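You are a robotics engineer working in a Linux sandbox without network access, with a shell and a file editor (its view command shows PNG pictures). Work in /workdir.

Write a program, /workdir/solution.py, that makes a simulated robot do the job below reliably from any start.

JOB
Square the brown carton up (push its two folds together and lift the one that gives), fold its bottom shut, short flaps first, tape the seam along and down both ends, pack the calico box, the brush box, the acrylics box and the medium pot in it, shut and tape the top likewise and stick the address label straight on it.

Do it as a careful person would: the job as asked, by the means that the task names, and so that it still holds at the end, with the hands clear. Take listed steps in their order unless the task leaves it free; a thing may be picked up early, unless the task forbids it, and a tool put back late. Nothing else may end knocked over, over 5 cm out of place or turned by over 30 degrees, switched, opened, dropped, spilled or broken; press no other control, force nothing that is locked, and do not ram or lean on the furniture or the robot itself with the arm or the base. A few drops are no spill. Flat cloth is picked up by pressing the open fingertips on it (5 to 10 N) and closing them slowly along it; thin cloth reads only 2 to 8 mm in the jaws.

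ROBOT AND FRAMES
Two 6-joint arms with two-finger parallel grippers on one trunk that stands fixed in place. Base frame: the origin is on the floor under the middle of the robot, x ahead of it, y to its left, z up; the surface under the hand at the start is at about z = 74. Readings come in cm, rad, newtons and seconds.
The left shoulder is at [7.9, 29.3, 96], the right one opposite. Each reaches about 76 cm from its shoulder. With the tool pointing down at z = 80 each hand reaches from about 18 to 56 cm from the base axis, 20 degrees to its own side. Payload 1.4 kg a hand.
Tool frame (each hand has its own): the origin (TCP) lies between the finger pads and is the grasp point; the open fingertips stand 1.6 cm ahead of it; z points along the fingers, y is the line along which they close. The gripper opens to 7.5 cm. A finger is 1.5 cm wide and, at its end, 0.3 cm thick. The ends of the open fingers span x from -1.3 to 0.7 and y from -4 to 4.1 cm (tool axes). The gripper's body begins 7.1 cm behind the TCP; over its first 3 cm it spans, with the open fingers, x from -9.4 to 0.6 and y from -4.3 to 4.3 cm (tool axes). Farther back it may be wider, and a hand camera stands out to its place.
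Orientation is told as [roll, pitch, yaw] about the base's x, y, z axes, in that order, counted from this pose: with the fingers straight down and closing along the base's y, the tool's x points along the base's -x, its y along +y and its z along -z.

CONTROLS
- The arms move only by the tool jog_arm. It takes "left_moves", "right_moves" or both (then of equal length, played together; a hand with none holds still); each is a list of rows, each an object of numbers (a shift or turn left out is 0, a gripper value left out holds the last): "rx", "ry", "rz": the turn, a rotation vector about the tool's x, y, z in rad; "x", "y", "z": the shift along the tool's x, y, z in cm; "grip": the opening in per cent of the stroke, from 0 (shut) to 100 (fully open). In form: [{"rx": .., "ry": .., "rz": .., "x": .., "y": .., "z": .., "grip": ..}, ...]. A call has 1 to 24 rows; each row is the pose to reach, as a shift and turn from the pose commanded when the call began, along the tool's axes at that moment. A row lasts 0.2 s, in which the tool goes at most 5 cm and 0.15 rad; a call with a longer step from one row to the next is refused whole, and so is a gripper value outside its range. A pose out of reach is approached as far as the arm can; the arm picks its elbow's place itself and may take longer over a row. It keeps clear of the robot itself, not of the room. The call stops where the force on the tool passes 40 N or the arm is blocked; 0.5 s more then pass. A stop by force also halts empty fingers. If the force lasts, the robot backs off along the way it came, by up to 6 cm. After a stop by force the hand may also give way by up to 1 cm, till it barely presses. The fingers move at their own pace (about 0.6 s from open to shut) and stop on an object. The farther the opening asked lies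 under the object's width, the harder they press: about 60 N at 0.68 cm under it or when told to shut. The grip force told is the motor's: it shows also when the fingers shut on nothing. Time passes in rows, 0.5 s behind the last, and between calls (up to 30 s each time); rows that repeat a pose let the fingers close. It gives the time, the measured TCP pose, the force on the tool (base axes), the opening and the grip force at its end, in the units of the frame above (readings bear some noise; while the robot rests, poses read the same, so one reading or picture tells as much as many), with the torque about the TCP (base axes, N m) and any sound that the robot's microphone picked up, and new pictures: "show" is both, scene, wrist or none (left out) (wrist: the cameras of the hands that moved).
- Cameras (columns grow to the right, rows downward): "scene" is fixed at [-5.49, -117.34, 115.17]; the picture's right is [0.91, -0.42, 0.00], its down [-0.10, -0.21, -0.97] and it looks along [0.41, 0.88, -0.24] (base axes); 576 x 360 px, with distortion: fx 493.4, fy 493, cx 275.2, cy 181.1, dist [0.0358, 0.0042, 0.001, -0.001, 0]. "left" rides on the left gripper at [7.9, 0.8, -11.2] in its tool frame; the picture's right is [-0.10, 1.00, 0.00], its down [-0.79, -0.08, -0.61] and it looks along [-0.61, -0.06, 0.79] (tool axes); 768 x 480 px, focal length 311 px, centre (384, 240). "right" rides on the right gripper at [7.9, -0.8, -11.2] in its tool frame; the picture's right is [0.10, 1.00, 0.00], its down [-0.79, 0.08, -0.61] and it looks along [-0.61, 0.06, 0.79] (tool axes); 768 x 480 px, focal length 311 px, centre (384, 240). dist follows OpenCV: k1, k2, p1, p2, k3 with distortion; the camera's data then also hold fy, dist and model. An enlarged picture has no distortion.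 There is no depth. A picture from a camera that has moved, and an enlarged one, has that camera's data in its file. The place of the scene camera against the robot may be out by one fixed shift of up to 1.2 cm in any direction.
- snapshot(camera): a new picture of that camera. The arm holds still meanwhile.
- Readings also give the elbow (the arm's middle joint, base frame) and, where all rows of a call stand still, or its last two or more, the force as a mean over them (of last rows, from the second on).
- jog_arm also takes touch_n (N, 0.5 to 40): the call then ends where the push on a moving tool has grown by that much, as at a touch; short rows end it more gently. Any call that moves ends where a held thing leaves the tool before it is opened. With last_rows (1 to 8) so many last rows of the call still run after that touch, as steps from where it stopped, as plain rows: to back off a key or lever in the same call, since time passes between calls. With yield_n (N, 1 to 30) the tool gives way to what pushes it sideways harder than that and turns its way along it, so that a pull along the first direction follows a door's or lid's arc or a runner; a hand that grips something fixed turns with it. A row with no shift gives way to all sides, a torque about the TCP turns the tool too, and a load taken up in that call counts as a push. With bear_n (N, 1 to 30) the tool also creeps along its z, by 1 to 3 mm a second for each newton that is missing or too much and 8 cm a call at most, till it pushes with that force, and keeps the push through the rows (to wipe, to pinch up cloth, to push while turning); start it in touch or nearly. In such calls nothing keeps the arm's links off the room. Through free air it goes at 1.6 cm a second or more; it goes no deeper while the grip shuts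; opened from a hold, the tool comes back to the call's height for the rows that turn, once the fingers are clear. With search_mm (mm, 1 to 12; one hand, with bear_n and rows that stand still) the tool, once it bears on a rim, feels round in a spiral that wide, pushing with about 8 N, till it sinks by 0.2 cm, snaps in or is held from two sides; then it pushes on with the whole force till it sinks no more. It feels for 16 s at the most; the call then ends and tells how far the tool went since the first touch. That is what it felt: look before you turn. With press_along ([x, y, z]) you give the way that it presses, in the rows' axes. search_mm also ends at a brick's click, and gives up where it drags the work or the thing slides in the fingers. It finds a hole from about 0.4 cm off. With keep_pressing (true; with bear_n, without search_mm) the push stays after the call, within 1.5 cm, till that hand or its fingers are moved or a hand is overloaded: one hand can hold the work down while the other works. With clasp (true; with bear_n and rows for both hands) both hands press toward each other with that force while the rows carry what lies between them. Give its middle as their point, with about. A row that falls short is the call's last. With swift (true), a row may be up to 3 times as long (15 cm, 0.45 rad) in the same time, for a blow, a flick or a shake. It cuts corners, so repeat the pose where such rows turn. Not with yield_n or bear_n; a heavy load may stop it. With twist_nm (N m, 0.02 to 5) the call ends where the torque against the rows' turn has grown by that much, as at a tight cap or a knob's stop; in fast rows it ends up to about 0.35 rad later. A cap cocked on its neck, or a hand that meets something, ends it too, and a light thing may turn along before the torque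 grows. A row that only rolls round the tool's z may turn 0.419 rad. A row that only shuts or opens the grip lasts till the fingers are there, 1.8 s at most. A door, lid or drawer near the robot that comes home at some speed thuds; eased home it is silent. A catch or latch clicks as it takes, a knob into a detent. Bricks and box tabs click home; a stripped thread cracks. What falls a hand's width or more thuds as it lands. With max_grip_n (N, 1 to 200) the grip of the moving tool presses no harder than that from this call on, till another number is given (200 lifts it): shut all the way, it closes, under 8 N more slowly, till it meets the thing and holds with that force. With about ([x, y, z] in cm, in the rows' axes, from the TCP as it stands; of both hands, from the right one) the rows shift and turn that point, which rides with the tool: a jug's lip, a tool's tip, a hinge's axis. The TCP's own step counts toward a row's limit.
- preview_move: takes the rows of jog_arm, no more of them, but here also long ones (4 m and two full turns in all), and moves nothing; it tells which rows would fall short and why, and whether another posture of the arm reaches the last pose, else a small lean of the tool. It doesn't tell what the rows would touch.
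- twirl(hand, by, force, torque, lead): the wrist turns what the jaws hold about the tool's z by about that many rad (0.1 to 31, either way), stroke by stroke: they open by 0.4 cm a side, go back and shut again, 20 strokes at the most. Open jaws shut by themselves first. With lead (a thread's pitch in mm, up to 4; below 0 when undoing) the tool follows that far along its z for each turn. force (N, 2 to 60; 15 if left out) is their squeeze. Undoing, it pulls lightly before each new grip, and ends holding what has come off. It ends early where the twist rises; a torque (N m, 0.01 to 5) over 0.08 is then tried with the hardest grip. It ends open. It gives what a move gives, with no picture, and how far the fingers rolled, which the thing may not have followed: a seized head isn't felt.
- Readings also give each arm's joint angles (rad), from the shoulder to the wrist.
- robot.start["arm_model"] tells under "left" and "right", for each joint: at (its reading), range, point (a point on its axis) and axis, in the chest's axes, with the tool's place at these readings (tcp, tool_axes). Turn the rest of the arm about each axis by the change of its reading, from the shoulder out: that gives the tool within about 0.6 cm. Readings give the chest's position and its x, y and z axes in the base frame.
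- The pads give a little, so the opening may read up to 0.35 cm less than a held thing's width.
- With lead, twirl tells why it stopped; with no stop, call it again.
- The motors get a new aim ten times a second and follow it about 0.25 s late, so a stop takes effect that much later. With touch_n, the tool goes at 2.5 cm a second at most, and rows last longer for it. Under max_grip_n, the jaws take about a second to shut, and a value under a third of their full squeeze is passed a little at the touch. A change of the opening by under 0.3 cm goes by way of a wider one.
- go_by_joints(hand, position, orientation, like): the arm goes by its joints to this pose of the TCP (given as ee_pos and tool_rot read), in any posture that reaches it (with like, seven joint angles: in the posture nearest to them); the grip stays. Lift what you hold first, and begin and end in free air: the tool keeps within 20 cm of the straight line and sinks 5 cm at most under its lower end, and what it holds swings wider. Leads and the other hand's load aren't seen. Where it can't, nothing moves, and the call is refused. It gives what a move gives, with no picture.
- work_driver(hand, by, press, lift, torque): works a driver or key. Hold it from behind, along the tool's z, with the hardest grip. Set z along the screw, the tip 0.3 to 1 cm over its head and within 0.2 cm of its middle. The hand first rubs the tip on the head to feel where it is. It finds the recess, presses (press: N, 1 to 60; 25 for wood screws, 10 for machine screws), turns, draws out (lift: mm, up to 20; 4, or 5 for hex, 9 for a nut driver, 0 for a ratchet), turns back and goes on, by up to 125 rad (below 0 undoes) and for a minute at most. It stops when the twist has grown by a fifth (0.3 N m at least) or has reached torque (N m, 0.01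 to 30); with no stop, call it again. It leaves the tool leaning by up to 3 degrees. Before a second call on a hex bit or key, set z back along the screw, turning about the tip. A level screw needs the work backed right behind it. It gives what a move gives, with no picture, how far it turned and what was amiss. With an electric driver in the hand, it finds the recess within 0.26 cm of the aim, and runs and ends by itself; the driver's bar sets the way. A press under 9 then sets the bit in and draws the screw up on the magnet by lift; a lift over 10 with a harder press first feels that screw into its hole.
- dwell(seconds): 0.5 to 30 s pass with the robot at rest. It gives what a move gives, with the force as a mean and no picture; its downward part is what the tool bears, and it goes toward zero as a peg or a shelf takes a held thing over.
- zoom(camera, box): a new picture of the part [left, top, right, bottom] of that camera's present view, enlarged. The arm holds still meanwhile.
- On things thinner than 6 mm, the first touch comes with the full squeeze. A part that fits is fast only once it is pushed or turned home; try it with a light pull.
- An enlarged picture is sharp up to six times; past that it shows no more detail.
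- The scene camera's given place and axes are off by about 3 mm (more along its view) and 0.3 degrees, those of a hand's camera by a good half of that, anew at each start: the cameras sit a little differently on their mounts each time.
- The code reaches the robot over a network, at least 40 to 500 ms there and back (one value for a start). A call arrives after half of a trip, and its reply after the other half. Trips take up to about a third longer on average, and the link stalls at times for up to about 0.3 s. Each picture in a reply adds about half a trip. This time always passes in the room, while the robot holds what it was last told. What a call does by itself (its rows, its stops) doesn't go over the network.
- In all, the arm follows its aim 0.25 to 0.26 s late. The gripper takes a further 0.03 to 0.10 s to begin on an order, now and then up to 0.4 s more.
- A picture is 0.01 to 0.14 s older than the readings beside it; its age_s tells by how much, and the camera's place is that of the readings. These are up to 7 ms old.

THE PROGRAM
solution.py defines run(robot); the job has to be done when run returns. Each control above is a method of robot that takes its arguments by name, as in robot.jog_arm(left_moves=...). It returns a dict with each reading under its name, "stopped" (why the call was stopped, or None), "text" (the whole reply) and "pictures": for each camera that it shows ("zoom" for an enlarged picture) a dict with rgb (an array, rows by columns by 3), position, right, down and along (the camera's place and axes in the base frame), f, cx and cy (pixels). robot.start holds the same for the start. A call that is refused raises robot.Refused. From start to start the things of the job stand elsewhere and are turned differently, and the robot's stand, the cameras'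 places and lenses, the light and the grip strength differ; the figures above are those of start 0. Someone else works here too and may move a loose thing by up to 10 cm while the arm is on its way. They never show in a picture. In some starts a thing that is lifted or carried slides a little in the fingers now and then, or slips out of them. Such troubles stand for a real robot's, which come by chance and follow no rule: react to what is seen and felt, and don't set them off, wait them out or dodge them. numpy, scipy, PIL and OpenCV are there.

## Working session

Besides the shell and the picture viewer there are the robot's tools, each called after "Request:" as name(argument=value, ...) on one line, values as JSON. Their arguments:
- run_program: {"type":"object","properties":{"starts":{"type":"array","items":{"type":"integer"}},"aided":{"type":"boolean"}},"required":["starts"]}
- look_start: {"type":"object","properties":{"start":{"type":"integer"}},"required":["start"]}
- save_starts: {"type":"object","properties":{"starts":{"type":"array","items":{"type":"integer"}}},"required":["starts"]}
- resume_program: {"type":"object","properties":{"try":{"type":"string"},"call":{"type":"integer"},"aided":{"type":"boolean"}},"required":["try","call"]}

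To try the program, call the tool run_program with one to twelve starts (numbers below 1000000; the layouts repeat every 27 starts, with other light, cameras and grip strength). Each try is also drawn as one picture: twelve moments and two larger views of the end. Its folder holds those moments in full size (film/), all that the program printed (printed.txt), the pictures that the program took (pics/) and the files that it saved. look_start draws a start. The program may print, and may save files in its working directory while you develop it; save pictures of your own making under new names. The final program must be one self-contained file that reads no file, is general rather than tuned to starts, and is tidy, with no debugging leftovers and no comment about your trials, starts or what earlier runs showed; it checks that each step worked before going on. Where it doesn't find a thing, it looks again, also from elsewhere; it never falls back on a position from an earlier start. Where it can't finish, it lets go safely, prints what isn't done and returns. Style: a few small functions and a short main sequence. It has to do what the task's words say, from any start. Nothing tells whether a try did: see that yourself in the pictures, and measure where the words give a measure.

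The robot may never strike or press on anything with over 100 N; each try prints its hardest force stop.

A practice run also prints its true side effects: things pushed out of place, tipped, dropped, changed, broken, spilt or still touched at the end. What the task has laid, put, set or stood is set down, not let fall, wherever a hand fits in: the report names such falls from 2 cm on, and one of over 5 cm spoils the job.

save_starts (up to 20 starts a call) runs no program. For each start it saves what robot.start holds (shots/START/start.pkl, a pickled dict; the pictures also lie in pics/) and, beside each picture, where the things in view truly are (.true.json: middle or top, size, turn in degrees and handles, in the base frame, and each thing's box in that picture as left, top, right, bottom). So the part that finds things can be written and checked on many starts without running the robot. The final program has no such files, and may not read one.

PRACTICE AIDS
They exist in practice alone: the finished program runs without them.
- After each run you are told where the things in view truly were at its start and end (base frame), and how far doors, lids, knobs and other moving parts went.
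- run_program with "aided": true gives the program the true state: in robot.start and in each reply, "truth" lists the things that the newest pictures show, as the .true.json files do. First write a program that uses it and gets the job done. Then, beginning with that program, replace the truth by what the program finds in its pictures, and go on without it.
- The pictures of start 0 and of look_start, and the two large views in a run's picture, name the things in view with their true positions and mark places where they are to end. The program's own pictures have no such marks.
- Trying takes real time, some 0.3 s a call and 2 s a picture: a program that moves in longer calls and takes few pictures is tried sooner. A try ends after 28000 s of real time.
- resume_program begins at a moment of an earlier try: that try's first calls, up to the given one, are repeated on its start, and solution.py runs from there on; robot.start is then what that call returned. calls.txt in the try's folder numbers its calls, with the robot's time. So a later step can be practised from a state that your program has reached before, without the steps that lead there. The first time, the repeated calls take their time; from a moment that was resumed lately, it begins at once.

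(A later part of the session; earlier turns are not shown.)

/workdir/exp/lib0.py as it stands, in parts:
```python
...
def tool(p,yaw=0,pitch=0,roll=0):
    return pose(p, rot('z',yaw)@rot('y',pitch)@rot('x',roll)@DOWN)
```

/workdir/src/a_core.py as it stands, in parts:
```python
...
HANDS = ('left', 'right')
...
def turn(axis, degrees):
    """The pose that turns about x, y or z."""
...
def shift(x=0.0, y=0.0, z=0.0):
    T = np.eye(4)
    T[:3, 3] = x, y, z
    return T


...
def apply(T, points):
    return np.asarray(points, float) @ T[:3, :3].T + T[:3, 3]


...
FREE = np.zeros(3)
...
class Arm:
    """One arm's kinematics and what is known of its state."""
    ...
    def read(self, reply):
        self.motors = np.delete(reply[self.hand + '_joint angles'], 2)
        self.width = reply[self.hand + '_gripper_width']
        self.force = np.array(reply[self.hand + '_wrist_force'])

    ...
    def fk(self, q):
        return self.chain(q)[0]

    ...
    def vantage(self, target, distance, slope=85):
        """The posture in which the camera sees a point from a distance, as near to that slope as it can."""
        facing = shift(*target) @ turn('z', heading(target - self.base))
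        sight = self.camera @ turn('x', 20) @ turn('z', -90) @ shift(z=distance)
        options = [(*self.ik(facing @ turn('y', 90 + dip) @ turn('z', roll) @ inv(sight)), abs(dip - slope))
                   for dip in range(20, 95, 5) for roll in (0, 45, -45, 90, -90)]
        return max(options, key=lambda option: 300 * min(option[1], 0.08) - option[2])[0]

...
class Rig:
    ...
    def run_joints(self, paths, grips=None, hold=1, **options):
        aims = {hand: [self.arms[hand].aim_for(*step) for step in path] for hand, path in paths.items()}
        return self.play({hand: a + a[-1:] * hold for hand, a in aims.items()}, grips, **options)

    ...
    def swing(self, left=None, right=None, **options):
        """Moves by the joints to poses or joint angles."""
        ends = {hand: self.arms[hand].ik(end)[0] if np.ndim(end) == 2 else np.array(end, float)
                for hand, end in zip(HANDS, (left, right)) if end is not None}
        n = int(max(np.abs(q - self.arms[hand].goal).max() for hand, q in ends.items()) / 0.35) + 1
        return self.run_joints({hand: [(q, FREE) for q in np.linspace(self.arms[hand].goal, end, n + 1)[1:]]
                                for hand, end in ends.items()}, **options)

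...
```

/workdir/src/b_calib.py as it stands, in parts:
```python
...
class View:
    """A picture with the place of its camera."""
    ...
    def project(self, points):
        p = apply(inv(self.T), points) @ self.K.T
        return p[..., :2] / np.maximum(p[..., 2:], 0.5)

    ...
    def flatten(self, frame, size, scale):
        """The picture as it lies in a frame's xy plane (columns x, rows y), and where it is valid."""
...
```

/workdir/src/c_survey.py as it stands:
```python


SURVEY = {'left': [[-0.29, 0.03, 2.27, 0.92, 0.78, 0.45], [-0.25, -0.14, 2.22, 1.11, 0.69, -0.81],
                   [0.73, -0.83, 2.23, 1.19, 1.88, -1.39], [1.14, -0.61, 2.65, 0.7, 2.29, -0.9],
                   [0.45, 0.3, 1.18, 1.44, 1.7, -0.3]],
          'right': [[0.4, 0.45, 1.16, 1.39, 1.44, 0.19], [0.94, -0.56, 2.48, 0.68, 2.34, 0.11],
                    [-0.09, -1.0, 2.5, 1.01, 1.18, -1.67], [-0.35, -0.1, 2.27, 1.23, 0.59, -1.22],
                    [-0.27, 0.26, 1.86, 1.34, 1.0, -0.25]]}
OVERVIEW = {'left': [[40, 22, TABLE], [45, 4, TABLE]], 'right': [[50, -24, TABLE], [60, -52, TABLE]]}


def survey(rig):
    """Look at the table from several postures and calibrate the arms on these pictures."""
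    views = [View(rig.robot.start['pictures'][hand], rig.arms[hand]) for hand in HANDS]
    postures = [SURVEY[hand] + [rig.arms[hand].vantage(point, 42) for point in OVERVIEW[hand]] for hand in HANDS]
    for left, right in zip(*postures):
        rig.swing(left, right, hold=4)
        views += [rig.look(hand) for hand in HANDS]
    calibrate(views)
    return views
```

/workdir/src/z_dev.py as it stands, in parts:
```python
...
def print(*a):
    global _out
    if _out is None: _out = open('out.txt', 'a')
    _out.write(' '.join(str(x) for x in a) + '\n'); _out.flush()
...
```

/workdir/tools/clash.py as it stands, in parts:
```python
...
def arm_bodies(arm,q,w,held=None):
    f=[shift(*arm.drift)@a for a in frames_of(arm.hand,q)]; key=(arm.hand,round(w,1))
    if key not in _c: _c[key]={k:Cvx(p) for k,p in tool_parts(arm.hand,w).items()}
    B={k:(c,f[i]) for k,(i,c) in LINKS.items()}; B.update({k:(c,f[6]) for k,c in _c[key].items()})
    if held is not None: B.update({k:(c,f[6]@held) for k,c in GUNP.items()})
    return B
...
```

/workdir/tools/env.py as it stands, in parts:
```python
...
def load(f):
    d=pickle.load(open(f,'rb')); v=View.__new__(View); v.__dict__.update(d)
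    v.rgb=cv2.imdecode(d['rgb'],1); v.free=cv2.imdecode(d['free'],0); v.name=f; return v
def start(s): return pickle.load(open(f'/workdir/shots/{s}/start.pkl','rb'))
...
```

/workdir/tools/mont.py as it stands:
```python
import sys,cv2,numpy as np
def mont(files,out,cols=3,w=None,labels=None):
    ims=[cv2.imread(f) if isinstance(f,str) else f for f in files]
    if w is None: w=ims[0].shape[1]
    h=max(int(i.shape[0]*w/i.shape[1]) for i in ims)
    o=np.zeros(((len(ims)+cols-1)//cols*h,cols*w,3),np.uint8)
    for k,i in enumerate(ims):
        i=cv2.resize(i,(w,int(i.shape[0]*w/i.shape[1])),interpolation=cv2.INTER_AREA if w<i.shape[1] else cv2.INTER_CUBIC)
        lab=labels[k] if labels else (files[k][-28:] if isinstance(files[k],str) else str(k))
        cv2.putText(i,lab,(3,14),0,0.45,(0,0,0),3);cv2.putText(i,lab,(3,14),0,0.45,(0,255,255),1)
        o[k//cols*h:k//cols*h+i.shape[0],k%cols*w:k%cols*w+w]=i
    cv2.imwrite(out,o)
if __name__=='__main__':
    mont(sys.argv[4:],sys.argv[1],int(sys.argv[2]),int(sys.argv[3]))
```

```bash
cd /workdir; for d in runs/059_*; do echo $d $(cat $d/out.txt | cut -c1-200); done; python3 tools/mont.py tmp/a.png 5 384 $(ls runs/059_*/v/*sv15.jpg runs/059_*/v/*sv13.jpg)
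```

```text
runs/059_start0 == checkpoint cal at call 21, 28 s, real 38 {'name': 'red tape gun', 'centre': [66.1, -48.5, 76.9], 'size': [30.7, 12.5, 5.8], 'yaw': 3.0, 'tilt': 0, 'foot_top_z': [74.0, 79.8], 'handles': [[56.9, -50.7, 76.9]]} end 21 calls 28 s real 38 cpu 9
runs/059_start1 == checkpoint cal at call 21, 29 s, real 38 {'name': 'red tape gun', 'centre': [59.7, -54.4, 76.9], 'size': [30.7, 12.5, 5.8], 'yaw': 16.0, 'tilt': 0, 'foot_top_z': [74.0, 79.8], 'handles': [[51.2, -58.5, 76.9]]} end 21 calls 29 s real 38 cpu 11
runs/059_start10 == checkpoint cal at call 21, 37 s, real 53 {'name': 'red tape gun', 'centre': [70.9, -60.9, 76.9], 'size': [30.7, 12.5, 5.8], 'yaw': 31.0, 'tilt': 0, 'foot_top_z': [74.0, 79.8], 'handles': [[63.8, -67.2, 76.9]]} end 21 calls 37 s real 53 cpu 9
runs/059_start14 == checkpoint cal at call 21, 32 s, real 48 {'name': 'red tape gun', 'centre': [64.7, -54.4, 76.9], 'size': [30.7, 12.5, 5.8], 'yaw': 38.0, 'tilt': 0, 'foot_top_z': [74.0, 79.8], 'handles': [[58.4, -61.4, 76.9]]} end 21 calls 32 s real 48 cpu 10
runs/059_start17 == checkpoint cal at call 21, 31 s, real 50 {'name': 'red tape gun', 'centre': [69.8, -54.1, 76.9], 'size': [30.7, 12.5, 5.8], 'yaw': 20.0, 'tilt': 0, 'foot_top_z': [74.0, 79.8], 'handles': [[61.7, -58.9, 76.9]]} end 21 calls 31 s real 50 cpu 8
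runs/059_start19 == checkpoint cal at call 21, 36 s, real 51 {'name': 'red tape gun', 'centre': [20.9, -52.3, 76.9], 'size': [30.7, 12.5, 5.8], 'yaw': -24.0, 'tilt': 0, 'foot_top_z': [74.0, 79.8], 'handles': [[11.7, -50.1, 76.9]]} end 21 calls 36 s real 51 cpu 12
runs/059_start21 == checkpoint cal at call 21, 28 s, real 51 {'name': 'red tape gun', 'centre': [67.0, -60.3, 76.9], 'size': [30.7, 12.5, 5.8], 'yaw': 14.0, 'tilt': 0, 'foot_top_z': [74.0, 79.8], 'handles': [[58.4, -64.3, 76.9]]} end 21 calls 28 s real 51 cpu 10
runs/059_start26 == checkpoint cal at call 21, 29 s, real 52 {'name': 'red tape gun', 'centre': [61.0, -54.7, 76.9], 'size': [30.7, 12.5, 5.8], 'yaw': 15.0, 'tilt': 0, 'foot_top_z': [74.0, 79.8], 'handles': [[52.4, -58.7, 76.9]]} end 21 calls 29 s real 52 cpu 9
runs/059_start4 == checkpoint cal at call 21, 32 s, real 48 {'name': 'red tape gun', 'centre': [68.7, -63.1, 76.9], 'size': [30.7, 12.5, 5.8], 'yaw': 12.0, 'tilt': 0, 'foot_top_z': [74.0, 79.8], 'handles': [[59.9, -66.7, 76.9]]} end 21 calls 32 s real 48 cpu 10
runs/059_start6 == checkpoint cal at call 21, 30 s, real 50 {'name': 'red tape gun', 'centre': [72.3, -55.5, 76.9], 'size': [30.7, 12.5, 5.8], 'yaw': 18.0, 'tilt': 0, 'foot_top_z': [74.0, 79.8], 'handles': [[64.0, -60.1, 76.9]]} end 21 calls 30 s real 50 cpu 12
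```

View /workdir/tmp/a.png

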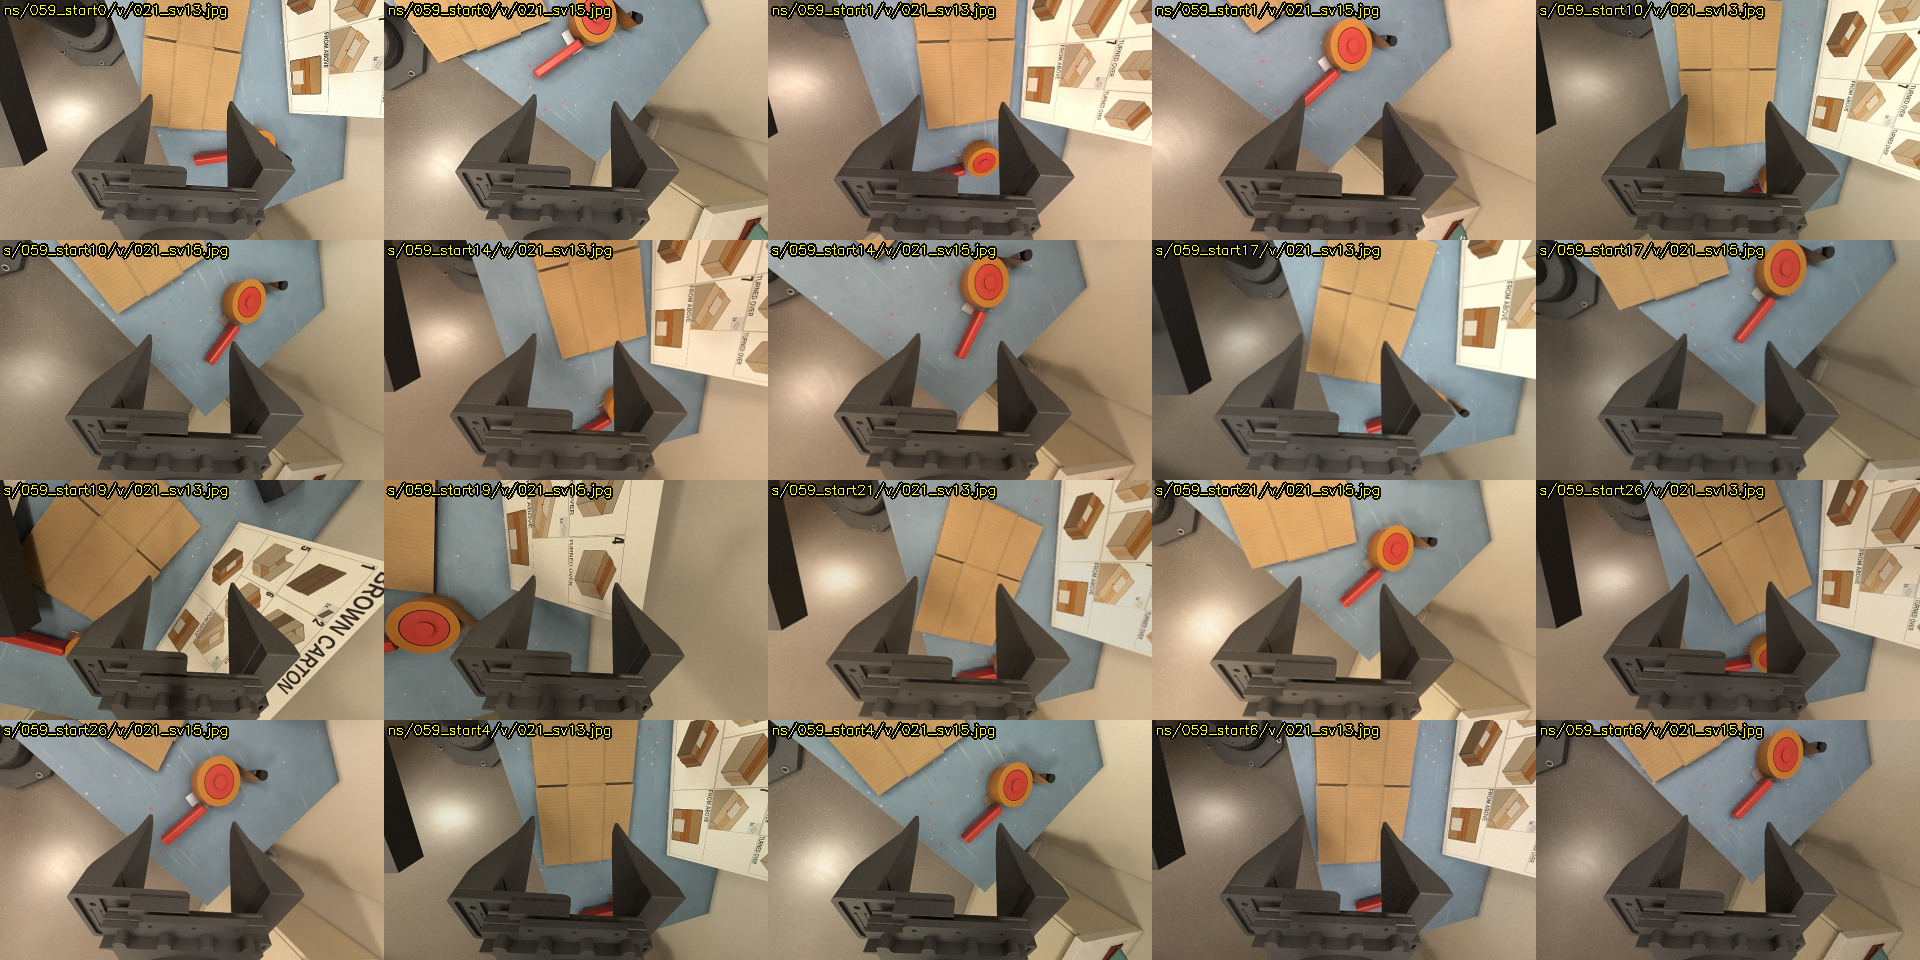

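```bash
cd /workdir
cat > tools/svclear.py <<'EOF'
exec(open('/workdir/tools/env.py').read())
exec(open('/workdir/tools/body.py').read());exec(open('/workdir/tools/clash.py').read())
st=start(0); A={h:Arm(h,st) for h in HANDS}
for h in HANDS:
  Q=[A[h].motors]+SURVEY[h]+[A[h].vantage(p,42) for p in OVERVIEW[h]]
  for k in range(len(Q)-1):
    P=np.concatenate([apply(T,c.pts) for s in np.linspace(0,1,9) for c,T in arm_bodies(A[h],np.array(Q[k])*(1-s)+s*np.array(Q[k+1]),7.5).values()]); P=P[P[:,0]>14]
    E=np.concatenate([apply(T,c.pts) for c,T in arm_bodies(A[h],np.array(Q[k+1]),7.5).values()]); E=E[E[:,0]>14]
    f=lambda P:(np.abs(P[P[:,2]<97][:,1]).max(initial=0).round(1),P[:,2].min().round(1),P[:,0].max().round(1))
    print(h,k,A[h].fk(np.array(Q[k+1]))[:3,3],*f(P),'|',*f(E))
EOF
python3 tools/svclear.py; python3 -c "
import pickle
for s in(19,4):
  T=pickle.load(open(f'runs/059_start{s}/ck_cal.pkl','rb'))['truth']
  for k,t in T.items():
    if not any(w in k for w in('flap','wall','box','inside','medium','label','gun')): print(s,k,{a:b for a,b in t.items() if a not in('name','box')})
"; cat tools/pick_views.py | head -50
```

```text
left 0 [28.66 23.02 93.17] 37.2 89.2 49.3 | 37.2 89.2 38.9
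left 1 [26.71 24.14 95.16] 37.2 89.2 38.9 | 37.0 91.5 37.1
left 2 [ 24.39  25.87 104.81] 37.0 91.5 37.1 | 0.0 101.0 28.5
left 3 [24.92 21.28 94.61] 25.1 90.4 29.8 | 23.6 90.4 28.9
left 4 [ 38.8   17.97 105.35] 23.6 90.4 47.6 | 0.0 102.2 47.6
left 5 [ 34.15  19.11 102.54] 0.0 99.9 47.6 | 0.0 99.9 39.0
left 6 [ 36.46   4.7  102.  ] 0.0 99.0 40.8 | 0.0 99.0 40.7
right 0 [ 39.17 -12.73 100.66] 24.6 93.7 51.6 | 0.0 98.3 51.6
right 1 [ 26.53 -20.91  96.5 ] 18.5 92.9 51.6 | 18.5 92.9 29.7
right 2 [ 24.71 -29.39  98.51] 30.4 92.5 30.1 | 30.4 94.6 29.0
right 3 [ 25.34 -24.8   94.37] 41.1 91.0 35.4 | 39.3 91.0 35.4
right 4 [ 29.25 -28.06  94.3 ] 39.5 90.4 45.3 | 37.5 90.4 45.3
right 5 [ 45.57 -28.85 102.43] 39.2 90.4 53.4 | 0.0 99.9 53.4
right 6 [ 49.24 -52.16 101.12] 0.0 97.9 54.0 | 0.0 97.9 53.6
19 brown carton {'centre': [35.5, -20.7, 74.2], 'size': [22.0, 9.6, 0.4], 'yaw': -131.0, 'tilt': 0, 'foot_top_z': [74.0, 74.3]}
19 carton leaflet {'centre': [59.5, -41.6, 87.3], 'size': [42.0, 19.3, 26.5], 'yaw': -119.0, 'tilt': 0, 'foot_top_z': [74.0, 100.5]}
4 used flat brush {'centre': [26.3, 49.6, 84.6], 'size': [20.5, 0.8, 0.8], 'yaw': -7.0, 'tilt': 59, 'foot_top_z': [75.7, 93.6]}
4 used round brush {'centre': [25.7, 48.7, 84.0], 'size': [19.0, 0.8, 0.8], 'yaw': -13.0, 'tilt': 59, 'foot_top_z': [75.7, 92.3]}
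4 used filbert brush {'centre': [25.1, 47.1, 83.7], 'size': [18.0, 0.8, 0.8], 'yaw': -73.0, 'tilt': 69, 'foot_top_z': [75.6, 91.7]}
4 brown brush pot {'centre': [23.9, 48.8, 80.2], 'size': [7.8, 7.8, 10.5], 'yaw': -55.0, 'tilt': 0, 'foot_top_z': [75.0, 85.5]}
4 brown carton {'centre': [51.8, -21.8, 74.2], 'size': [22.0, 9.6, 0.4], 'yaw': -84.0, 'tilt': 0, 'foot_top_z': [74.0, 74.3]}
exec(open('/workdir/src/a_core.py').read()); exec(open('/workdir/src/b_calib.py').read())
import pickle
np.set_printoptions(precision=2,suppress=True,linewidth=200)
st=pickle.load(open('/workdir/shots/0/start.pkl','rb'))
rng=np.random.default_rng(0)
X=np.r_[np.c_[rng.uniform(30,50,25),rng.uniform(-2,22,25),np.full(25,77)],np.c_[rng.uniform(35,65,15),rng.uniform(-55,0,15),np.full(15,74)]]
for h in HANDS:
    a=Arm(h,st); print(a.fk(a.motors)[:3,3],st[h+'_ee_pos'],a.ik(a.fk(a.motors))[0]-a.motors)
    v=View(st['pictures'][h],a); cv2.imwrite(f'/workdir/tmp/m_{h}.png',(v.rgb[:,:,::-1]*np.where(v.free[...,None]>0,1,[1.5,1,1])).clip(0,255))
    C=[]
    while len(C)<400:
        p=[rng.uniform(24,44),rng.uniform(9,26) if h=='left' else rng.uniform(-30,-9),rng.uniform(93,106)]
        T=shift(*p)@turn('z',rng.uniform(-120,120))@turn('y',rng.uniform(-50,25))@turn('x',rng.uniform(-45,45))@DOWN
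        q,room=a.ik(T)
        if room<0.08: continue
        v.T=T@a.camera
        if abs(v.T[1,3])<7 or abs(apply(T,[-4.4,0,-16])[1])<13: continue
        uv=v.project(X).astype(int);ok=(uv>5).all(1)&(uv<[763,475]).all(1);ok[ok]=v.free[uv[ok,1],uv[ok,0]]>0
        if ok[:25].sum()<22 or ok.sum()<(27 if h=='left' else 32): continue
        C.append((q,p,ok))
    def jac(q,ok):
        def f(x):
            v.T=a.fk(q+x[:6])@a.camera; Y=(X-[45,0,74])*(1+x[12]); return v.project(Y@matrix(x[6:9]).T+[45,0,74]+x[9:12])[ok].ravel()
        J=np.array([(f(np.eye(13)[i]*1e-4)-f(np.zeros(13)))/1e-4 for i in range(13)]).T
        S=np.eye(len(J))*0.3**2+J[:,:6]@np.diag(np.radians([.2,.2,.2,.3,.3,.6])**2)@J[:,:6].T
        return J.T@np.linalg.solve(S,J)
    I=[jac(q,ok) for q,p,ok in C]
    P=np.diag(np.r_[1/np.radians([1,1,1,3,3,4])**2,np.ones(7)*1e-6]);P[6,6]=P[7,7]=1/0.005**2;P[11,11]=1/0.15**2
    def score(ix):
        c=np.linalg.inv(P+sum(I[i] for i in ix)); return np.trace(c[:6,:6]*np.outer([2,2,1.5,1,1,.5],[2,2,1.5,1,1,.5]))
    ix=list(range(5))
    for _ in range(3):
        for k in range(5): ix[k]=min(range(len(C)),key=lambda i:score(ix[:k]+[i]+ix[k+1:])+1e3*(i in ix[:k]+ix[k+1:]))
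    print(np.degrees(np.sqrt(np.diag(np.linalg.inv(P+sum(I[i] for i in ix)))[:6])))
    for i in sorted(ix,key=lambda i:C[i][0][5]): print(list(C[i][0].round(2).tolist()),np.array(C[i][1]),C[i][2].sum())
```

```bash
cd /workdir && python3 - <<'EOF'
s=open('tools/pick_views.py').read()
s=s.replace("import pickle\n","import pickle\nexec(open('/workdir/tools/body.py').read());exec(open('/workdir/tools/clash.py').read())\n")
s=s.replace("for h in HANDS:","for h in HANDS[:1]:").replace("rng.uniform(93,106)","rng.uniform(93,108)")
s=s.replace("        uv=v.project(X)","        P=np.concatenate([apply(T_,c.P) for c,T_ in arm_bodies(a,q,7.5).values()]); P=P[P[:,0]>14]\n        if ((P[:,1]>30)&(P[:,2]<99)).any(): continue\n        uv=v.project(X)")
open('tools/pick_views.py','w').write(s)
EOF
OPENBLAS_NUM_THREADS=1 python3 tools/pick_views.py; python3 tools/mont.py tmp/a.png 3 576 $(ls runs/059_start4/film/* | head -6)
```

```text
[35.58 17.45 95.56] [35.58, 17.49, 95.53] [ 0. -0.  0.  0.  0.  0.]
[1.   0.17 0.26 0.3  0.21 0.32]
[0.48, 0.34, 1.12, 1.43, 1.8, -1.06] [ 43.31  19.06 107.1 ] 29
[1.14, -0.61, 2.64, 0.71, 2.29, -0.9] [24.93 21.14 94.84] 31
[0.91, -0.3, 1.88, 1.25, 2.25, 0.07] [ 26.89  19.72 106.3 ] 36
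[-0.14, -0.49, 2.1, 1.19, 0.86, 0.14] [ 24.13  21.04 104.39] 40
[0.21, -0.39, 2.58, 0.19, 1.08, 0.49] [30.49 14.82 93.04] 32[ WARN:0@0.391] global loadsave.cpp:1063 imwrite_ Unsupported depth image for selected encoder is fallbacked to CV_8U.
```

View /workdir/tmp/a.png

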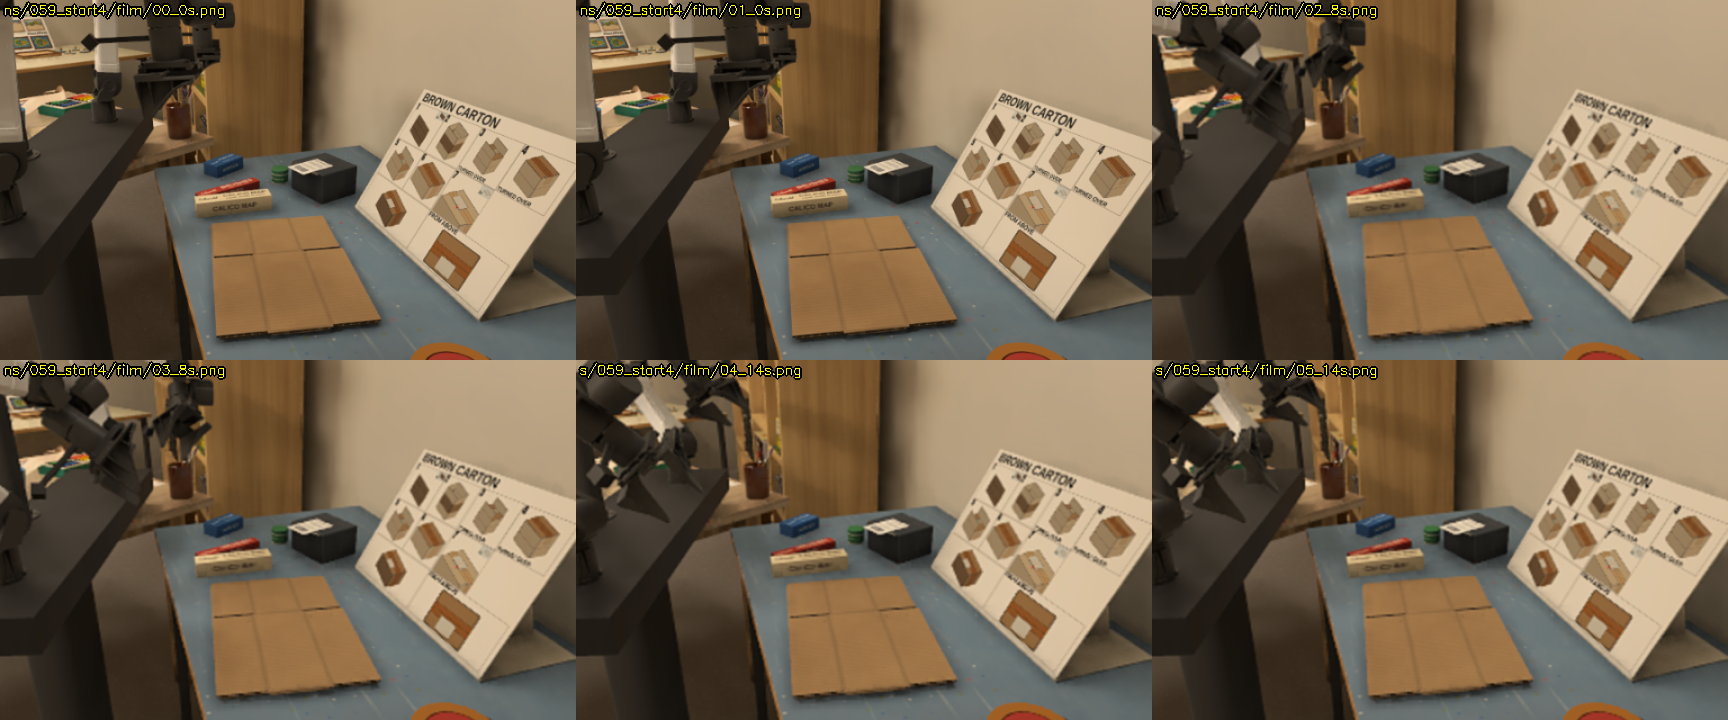

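```bash
cd /workdir && python3 - <<'EOF'
import re
s=open('src/c_survey.py').read()
a=s.index("SURVEY = {'left'"); b=s.index("          'right': [[0.4")
s=s[:a]+"""SURVEY = {'left': [[0.21, -0.39, 2.58, 0.19, 1.08, 0.49], [-0.14, -0.49, 2.1, 1.19, 0.86, 0.14],
                   [0.91, -0.3, 1.88, 1.25, 2.25, 0.07], [1.14, -0.61, 2.64, 0.71, 2.29, -0.9],
                   [0.48, 0.34, 1.12, 1.43, 1.8, -1.06]],
"""+s[b:]
open('src/c_survey.py','w').write(s)
s=open('src/a_core.py').read()
s=s.replace('''        n = int(max(np.abs(q - self.arms[hand].goal).max() for hand, q in ends.items()) / 0.35) + 1
        return self.run_joints({hand: [(q, FREE) for q in np.linspace(self.arms[hand].goal, end, n + 1)[1:]]
                                for hand, end in ends.items()}, **options)''','''        n = int(max(np.abs(q - self.arms[hand].goal).max() for hand, q in ends.items()) / 0.25) + 2
        shares = np.sin(np.linspace(0, np.pi / 2, n + 1)[1:]) ** 2
        return self.run_joints({hand: [(self.arms[hand].goal * (1 - s) + end * s, FREE) for s in shares]
                                for hand, end in ends.items()}, **options)''')
open('src/a_core.py','w').write(s)
EOF
cat > tools/col.py <<'EOF'
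exec(open('/workdir/tools/env.py').read())
g=np.random.default_rng(0)
def samp(v,P):
    uv=v.project(P).round().astype(int); ok=(uv>=0).all(1)&(uv<[768,480]).all(1); uv=uv[ok]; uv=uv[cv2.erode(v.free,np.ones((9,9)))[uv[:,1],uv[:,0]]>0]; return v.rgb[uv[:,1],uv[:,0]].astype(float)
ch=lambda c:np.c_[np.log((c[:,0]+4)/(c[:,1]+4)),np.log((c[:,2]+4)/(c[:,1]+4)),np.log(c.mean(1)+4)]
ims=[]
for d in sorted(glob.glob('runs/059_*')):
    V=[load(f) for f in sorted(glob.glob(d+'/v/*.pkl'))]; T=pickle.load(open(d+'/ck_cal.pkl','rb'))['truth']
    F=lambda k:shift(*T[k]['centre'])@turn('z',T[k]['yaw']); u=g.uniform(-.4,.4,(60,3)); u[:,2]=.5
    P={k.split()[0]:apply(F(k),u*T[k]['size']*([.7,.7,1] if 'pot' in k else 1)) for k in('calico box','brush box','acrylics box','medium pot','address label','label feeder') if k in T}
    P['card']=apply(F('brown carton'),u*[22,24,2]); P['hub']=apply(F('red tape gun'),u*[5,5,5]+[3.7,1,0]); P['table']=apply(F('brown carton'),u*[40,4,0]+[7,15.5,0])
    P['roll']=apply(F('red tape gun'),np.c_[np.cos(u[:,0]*8),np.sin(u[:,0]*8),u[:,2]]*[4.5,4.5,5]+[3.7,1,0]); P['floor']=apply(F('brown carton'),u*[40,8,0]+[0,-30,0])
    for h in HANDS:
        C={k:ch(np.concatenate([samp(v,p) for v in V if v.hand==h])) for k,p in P.items()}; t=np.median(C['table'],0)
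        print(d[14:],h[0],t,' '.join(f'{k[:3]}'+','.join(str(int(x*100)) for x in np.median(c,0)-t) for k,c in C.items() if len(c) and k!='table'))
EOF
python3 tools/col.py
```

```text
0 l [-0.05 -0.01  5.12] cal9,-21,32 bru60,-21,-3 acr-22,24,-30 med-38,-53,-35 add6,-4,39 car33,-44,-1 hub107,-37,-31 rol50,-51,-17 flo22,-21,-36
0 r [-0.09  0.03  5.16] cal9,-18,33 bru65,-25,-19 acr-29,27,-39 med-26,-45,-29 add9,-4,39 car33,-44,-3 hub107,-27,-32 rol53,-56,-21 flo23,-22,-100
1 l [ 0.01 -0.02  5.01] cal4,-15,37 bru38,-8,10 acr-32,34,-28 med-50,-43,-32 add0,0,48 lab0,1,-49 car22,-34,-2 hub96,-21,-30 rol37,-44,-16 flo10,-12,-23
1 r [ 0.08 -0.11  5.1 ] cal-2,-9,35 bru27,-4,13 acr-36,40,-27 med-51,-39,-35 add-8,8,44 lab-1,6,-46 car20,-29,3 hub99,-11,-32 rol39,-74,-15 flo7,-4,-71
10 l [-0.06 -0.01  5.1 ] cal12,-20,27 bru50,-16,8 acr-22,24,-33 med-40,-53,-35 add8,-3,40 lab11,-8,-49 car33,-44,-2 hub90,-35,-31 rol33,-31,-25 flo22,-22,-37
10 r [-0.1   0.02  5.09] cal11,-19,30 bru48,-16,-9 acr-23,25,-33 med-30,-48,-30 add8,-5,38 lab12,-8,-54 car34,-44,-2 hub116,-28,-33 rol53,-64,-22 flo20,-19,-64
14 l [ 0.04 -0.14  5.19] cal0,-9,23 bru50,-7,-26 acr-38,40,-39 med-53,-37,-50 add-5,10,33 lab-3,7,-65 car18,-29,-17 hub86,-18,-47 rol26,-27,-34 flo6,-5,-42
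14 r [ 0.12 -0.16  5.15] cal-1,-8,21 bru26,-7,-5 acr-45,44,-49 med-53,-40,-59 add-7,8,28 lab-3,6,-45 car18,-29,-16 hub96,-11,-40 rol36,-64,-27 flo5,-4,-87
17 l [-0.05 -0.01  5.1 ] cal10,-22,34 bru63,-22,-16 acr-23,26,-32 med-36,-53,-38 add5,-3,42 lab11,-8,-50 car34,-44,0 hub113,-36,-36 rol51,-58,-23 flo22,-20,-50
17 r [-0.12  0.04  5.05] cal13,-22,34 bru63,-23,-3 acr-12,18,-25 med-36,-56,-43 add10,-5,47 lab11,-7,-38 car34,-44,0 hub116,-28,-36 rol54,-63,-24 flo23,-21,-92
19 l [-0.05 -0.03  4.97] cal13,-23,42 bru83,-26,-8 acr-33,30,-28 med-40,-53,-32 add9,-7,51 lab11,-7,-52 car34,-45,-1 hub116,-30,-31 rol51,-64,-8 flo20,-18,-149
19 r [-0.08 -0.02  4.99] cal15,-23,40 bru59,-23,-4 acr-24,26,-26 med-42,-54,-37 add10,-7,48 lab11,-8,-53 car34,-45,-8 hub115,-24,-46 rol56,-97,-35 flo21,-19,-71
21 l [-0.07  0.01  5.07] cal9,-17,38 bru72,-23,-8 acr-29,25,-24 med-36,-51,-32 add9,-4,38 lab11,-8,-56 car33,-43,7 hub89,-32,-31 rol47,-42,-18 flo21,-21,-12
21 r [-0.06 -0.01  5.13] cal10,-12,23 bru63,-21,-9 acr-15,19,-29 med-32,-50,-34 add8,-3,30 lab12,-8,-46 car32,-43,1 hub113,-27,-35 rol51,-85,-19 flo22,-19,-57
26 l [-0.12  0.05  4.9 ] cal21,-28,32 bru65,-23,-8 acr-25,27,-31 med-37,-53,-33 add12,-10,51 lab12,-8,-44 car35,-45,1 hub88,-35,-24 rol44,-45,-13 flo23,-26,-11
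26 r [-0.08  0.02  5.01] cal14,-24,42 bru53,-24,5 acr-27,28,-26 med-35,-53,-34 add8,-5,53 lab13,-8,-44 car34,-45,0 hub111,-25,-31 rol54,-84,-15 flo21,-18,-30
4 l [-0.1   0.    4.94] cal20,-29,41 bru67,-24,-3 acr-28,28,-25 med-39,-53,-38 add13,-13,46 lab12,-9,-54 car35,-45,-4 hub101,-33,-28 rol50,-48,-10 flo23,-21,-20
4 r [-0.11  0.01  4.93] cal19,-27,39 bru70,-28,-7 acr-30,29,-26 med-30,-50,-29 add13,-12,41 lab12,-9,-60 car35,-45,0 hub113,-28,-24 rol56,-92,-10 flo22,-18,-40
6 l [-0.08  0.05  5.16] cal10,-22,33 bru93,-30,-28 acr-33,29,-37 med-36,-50,-37 add8,-7,38 lab10,-8,-54 car33,-43,-6 hub106,-34,-36 rol45,-50,-22 flo21,-22,-48
6 r [-0.08  0.05  5.08] cal12,-24,36 bru58,-24,0 acr-32,29,-41 med-40,-54,-46 add9,-8,44 lab11,-9,-40 car34,-44,-4 hub118,-26,-44 rol54,-88,-25 flo22,-22,-94
```

```bash
cd /workdir && cat > tools/col2.py <<'EOF'
exec(open('/workdir/tools/env.py').read())
ch=lambda c:np.c_[np.log((c[:,0]+4)/(c[:,1]+4)),np.log((c[:,2]+4)/(c[:,1]+4)),np.log(c.mean(1)+4)]
O=[]
for s in range(40):
    st=start(s)
    for h in HANDS:
        v=View(st['pictures'][h],Arm(h,st)); im,ok=v.flatten(shift(35,-50,74),(30,80),3); c=ch(im[ok>0].astype(float)); b=c[:,1]-c[:,0]
        t=np.median(c[(b>np.percentile(b,70))&(b<np.percentile(b,90))],0); k=np.median(c[(b<np.percentile(b,18))&(b>np.percentile(b,8))],0); f=np.median(ch(v.rgb[380:450,250:500].reshape(-1,3).astype(float)),0)
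        O.append(np.r_[t,k-t,f-t])
O=np.array(O); print(np.percentile(O,[0,5,50,95,100],axis=0))
EOF
python3 tools/col2.py
```

```text
[[-0.12 -0.19  4.63  0.12 -0.49 -1.09  0.03 -0.21 -1.14]
 [-0.12 -0.03  4.88  0.17 -0.47 -0.1   0.18 -0.2  -1.07]
 [-0.07  0.01  5.04  0.34 -0.45  0.06  0.19 -0.18 -0.91]
 [-0.01  0.05  5.22  0.35 -0.3   0.12  0.21 -0.16 -0.68]
 [ 0.2   0.08  5.45  0.36 -0.09  0.15  0.22  0.07 -0.61]]
```

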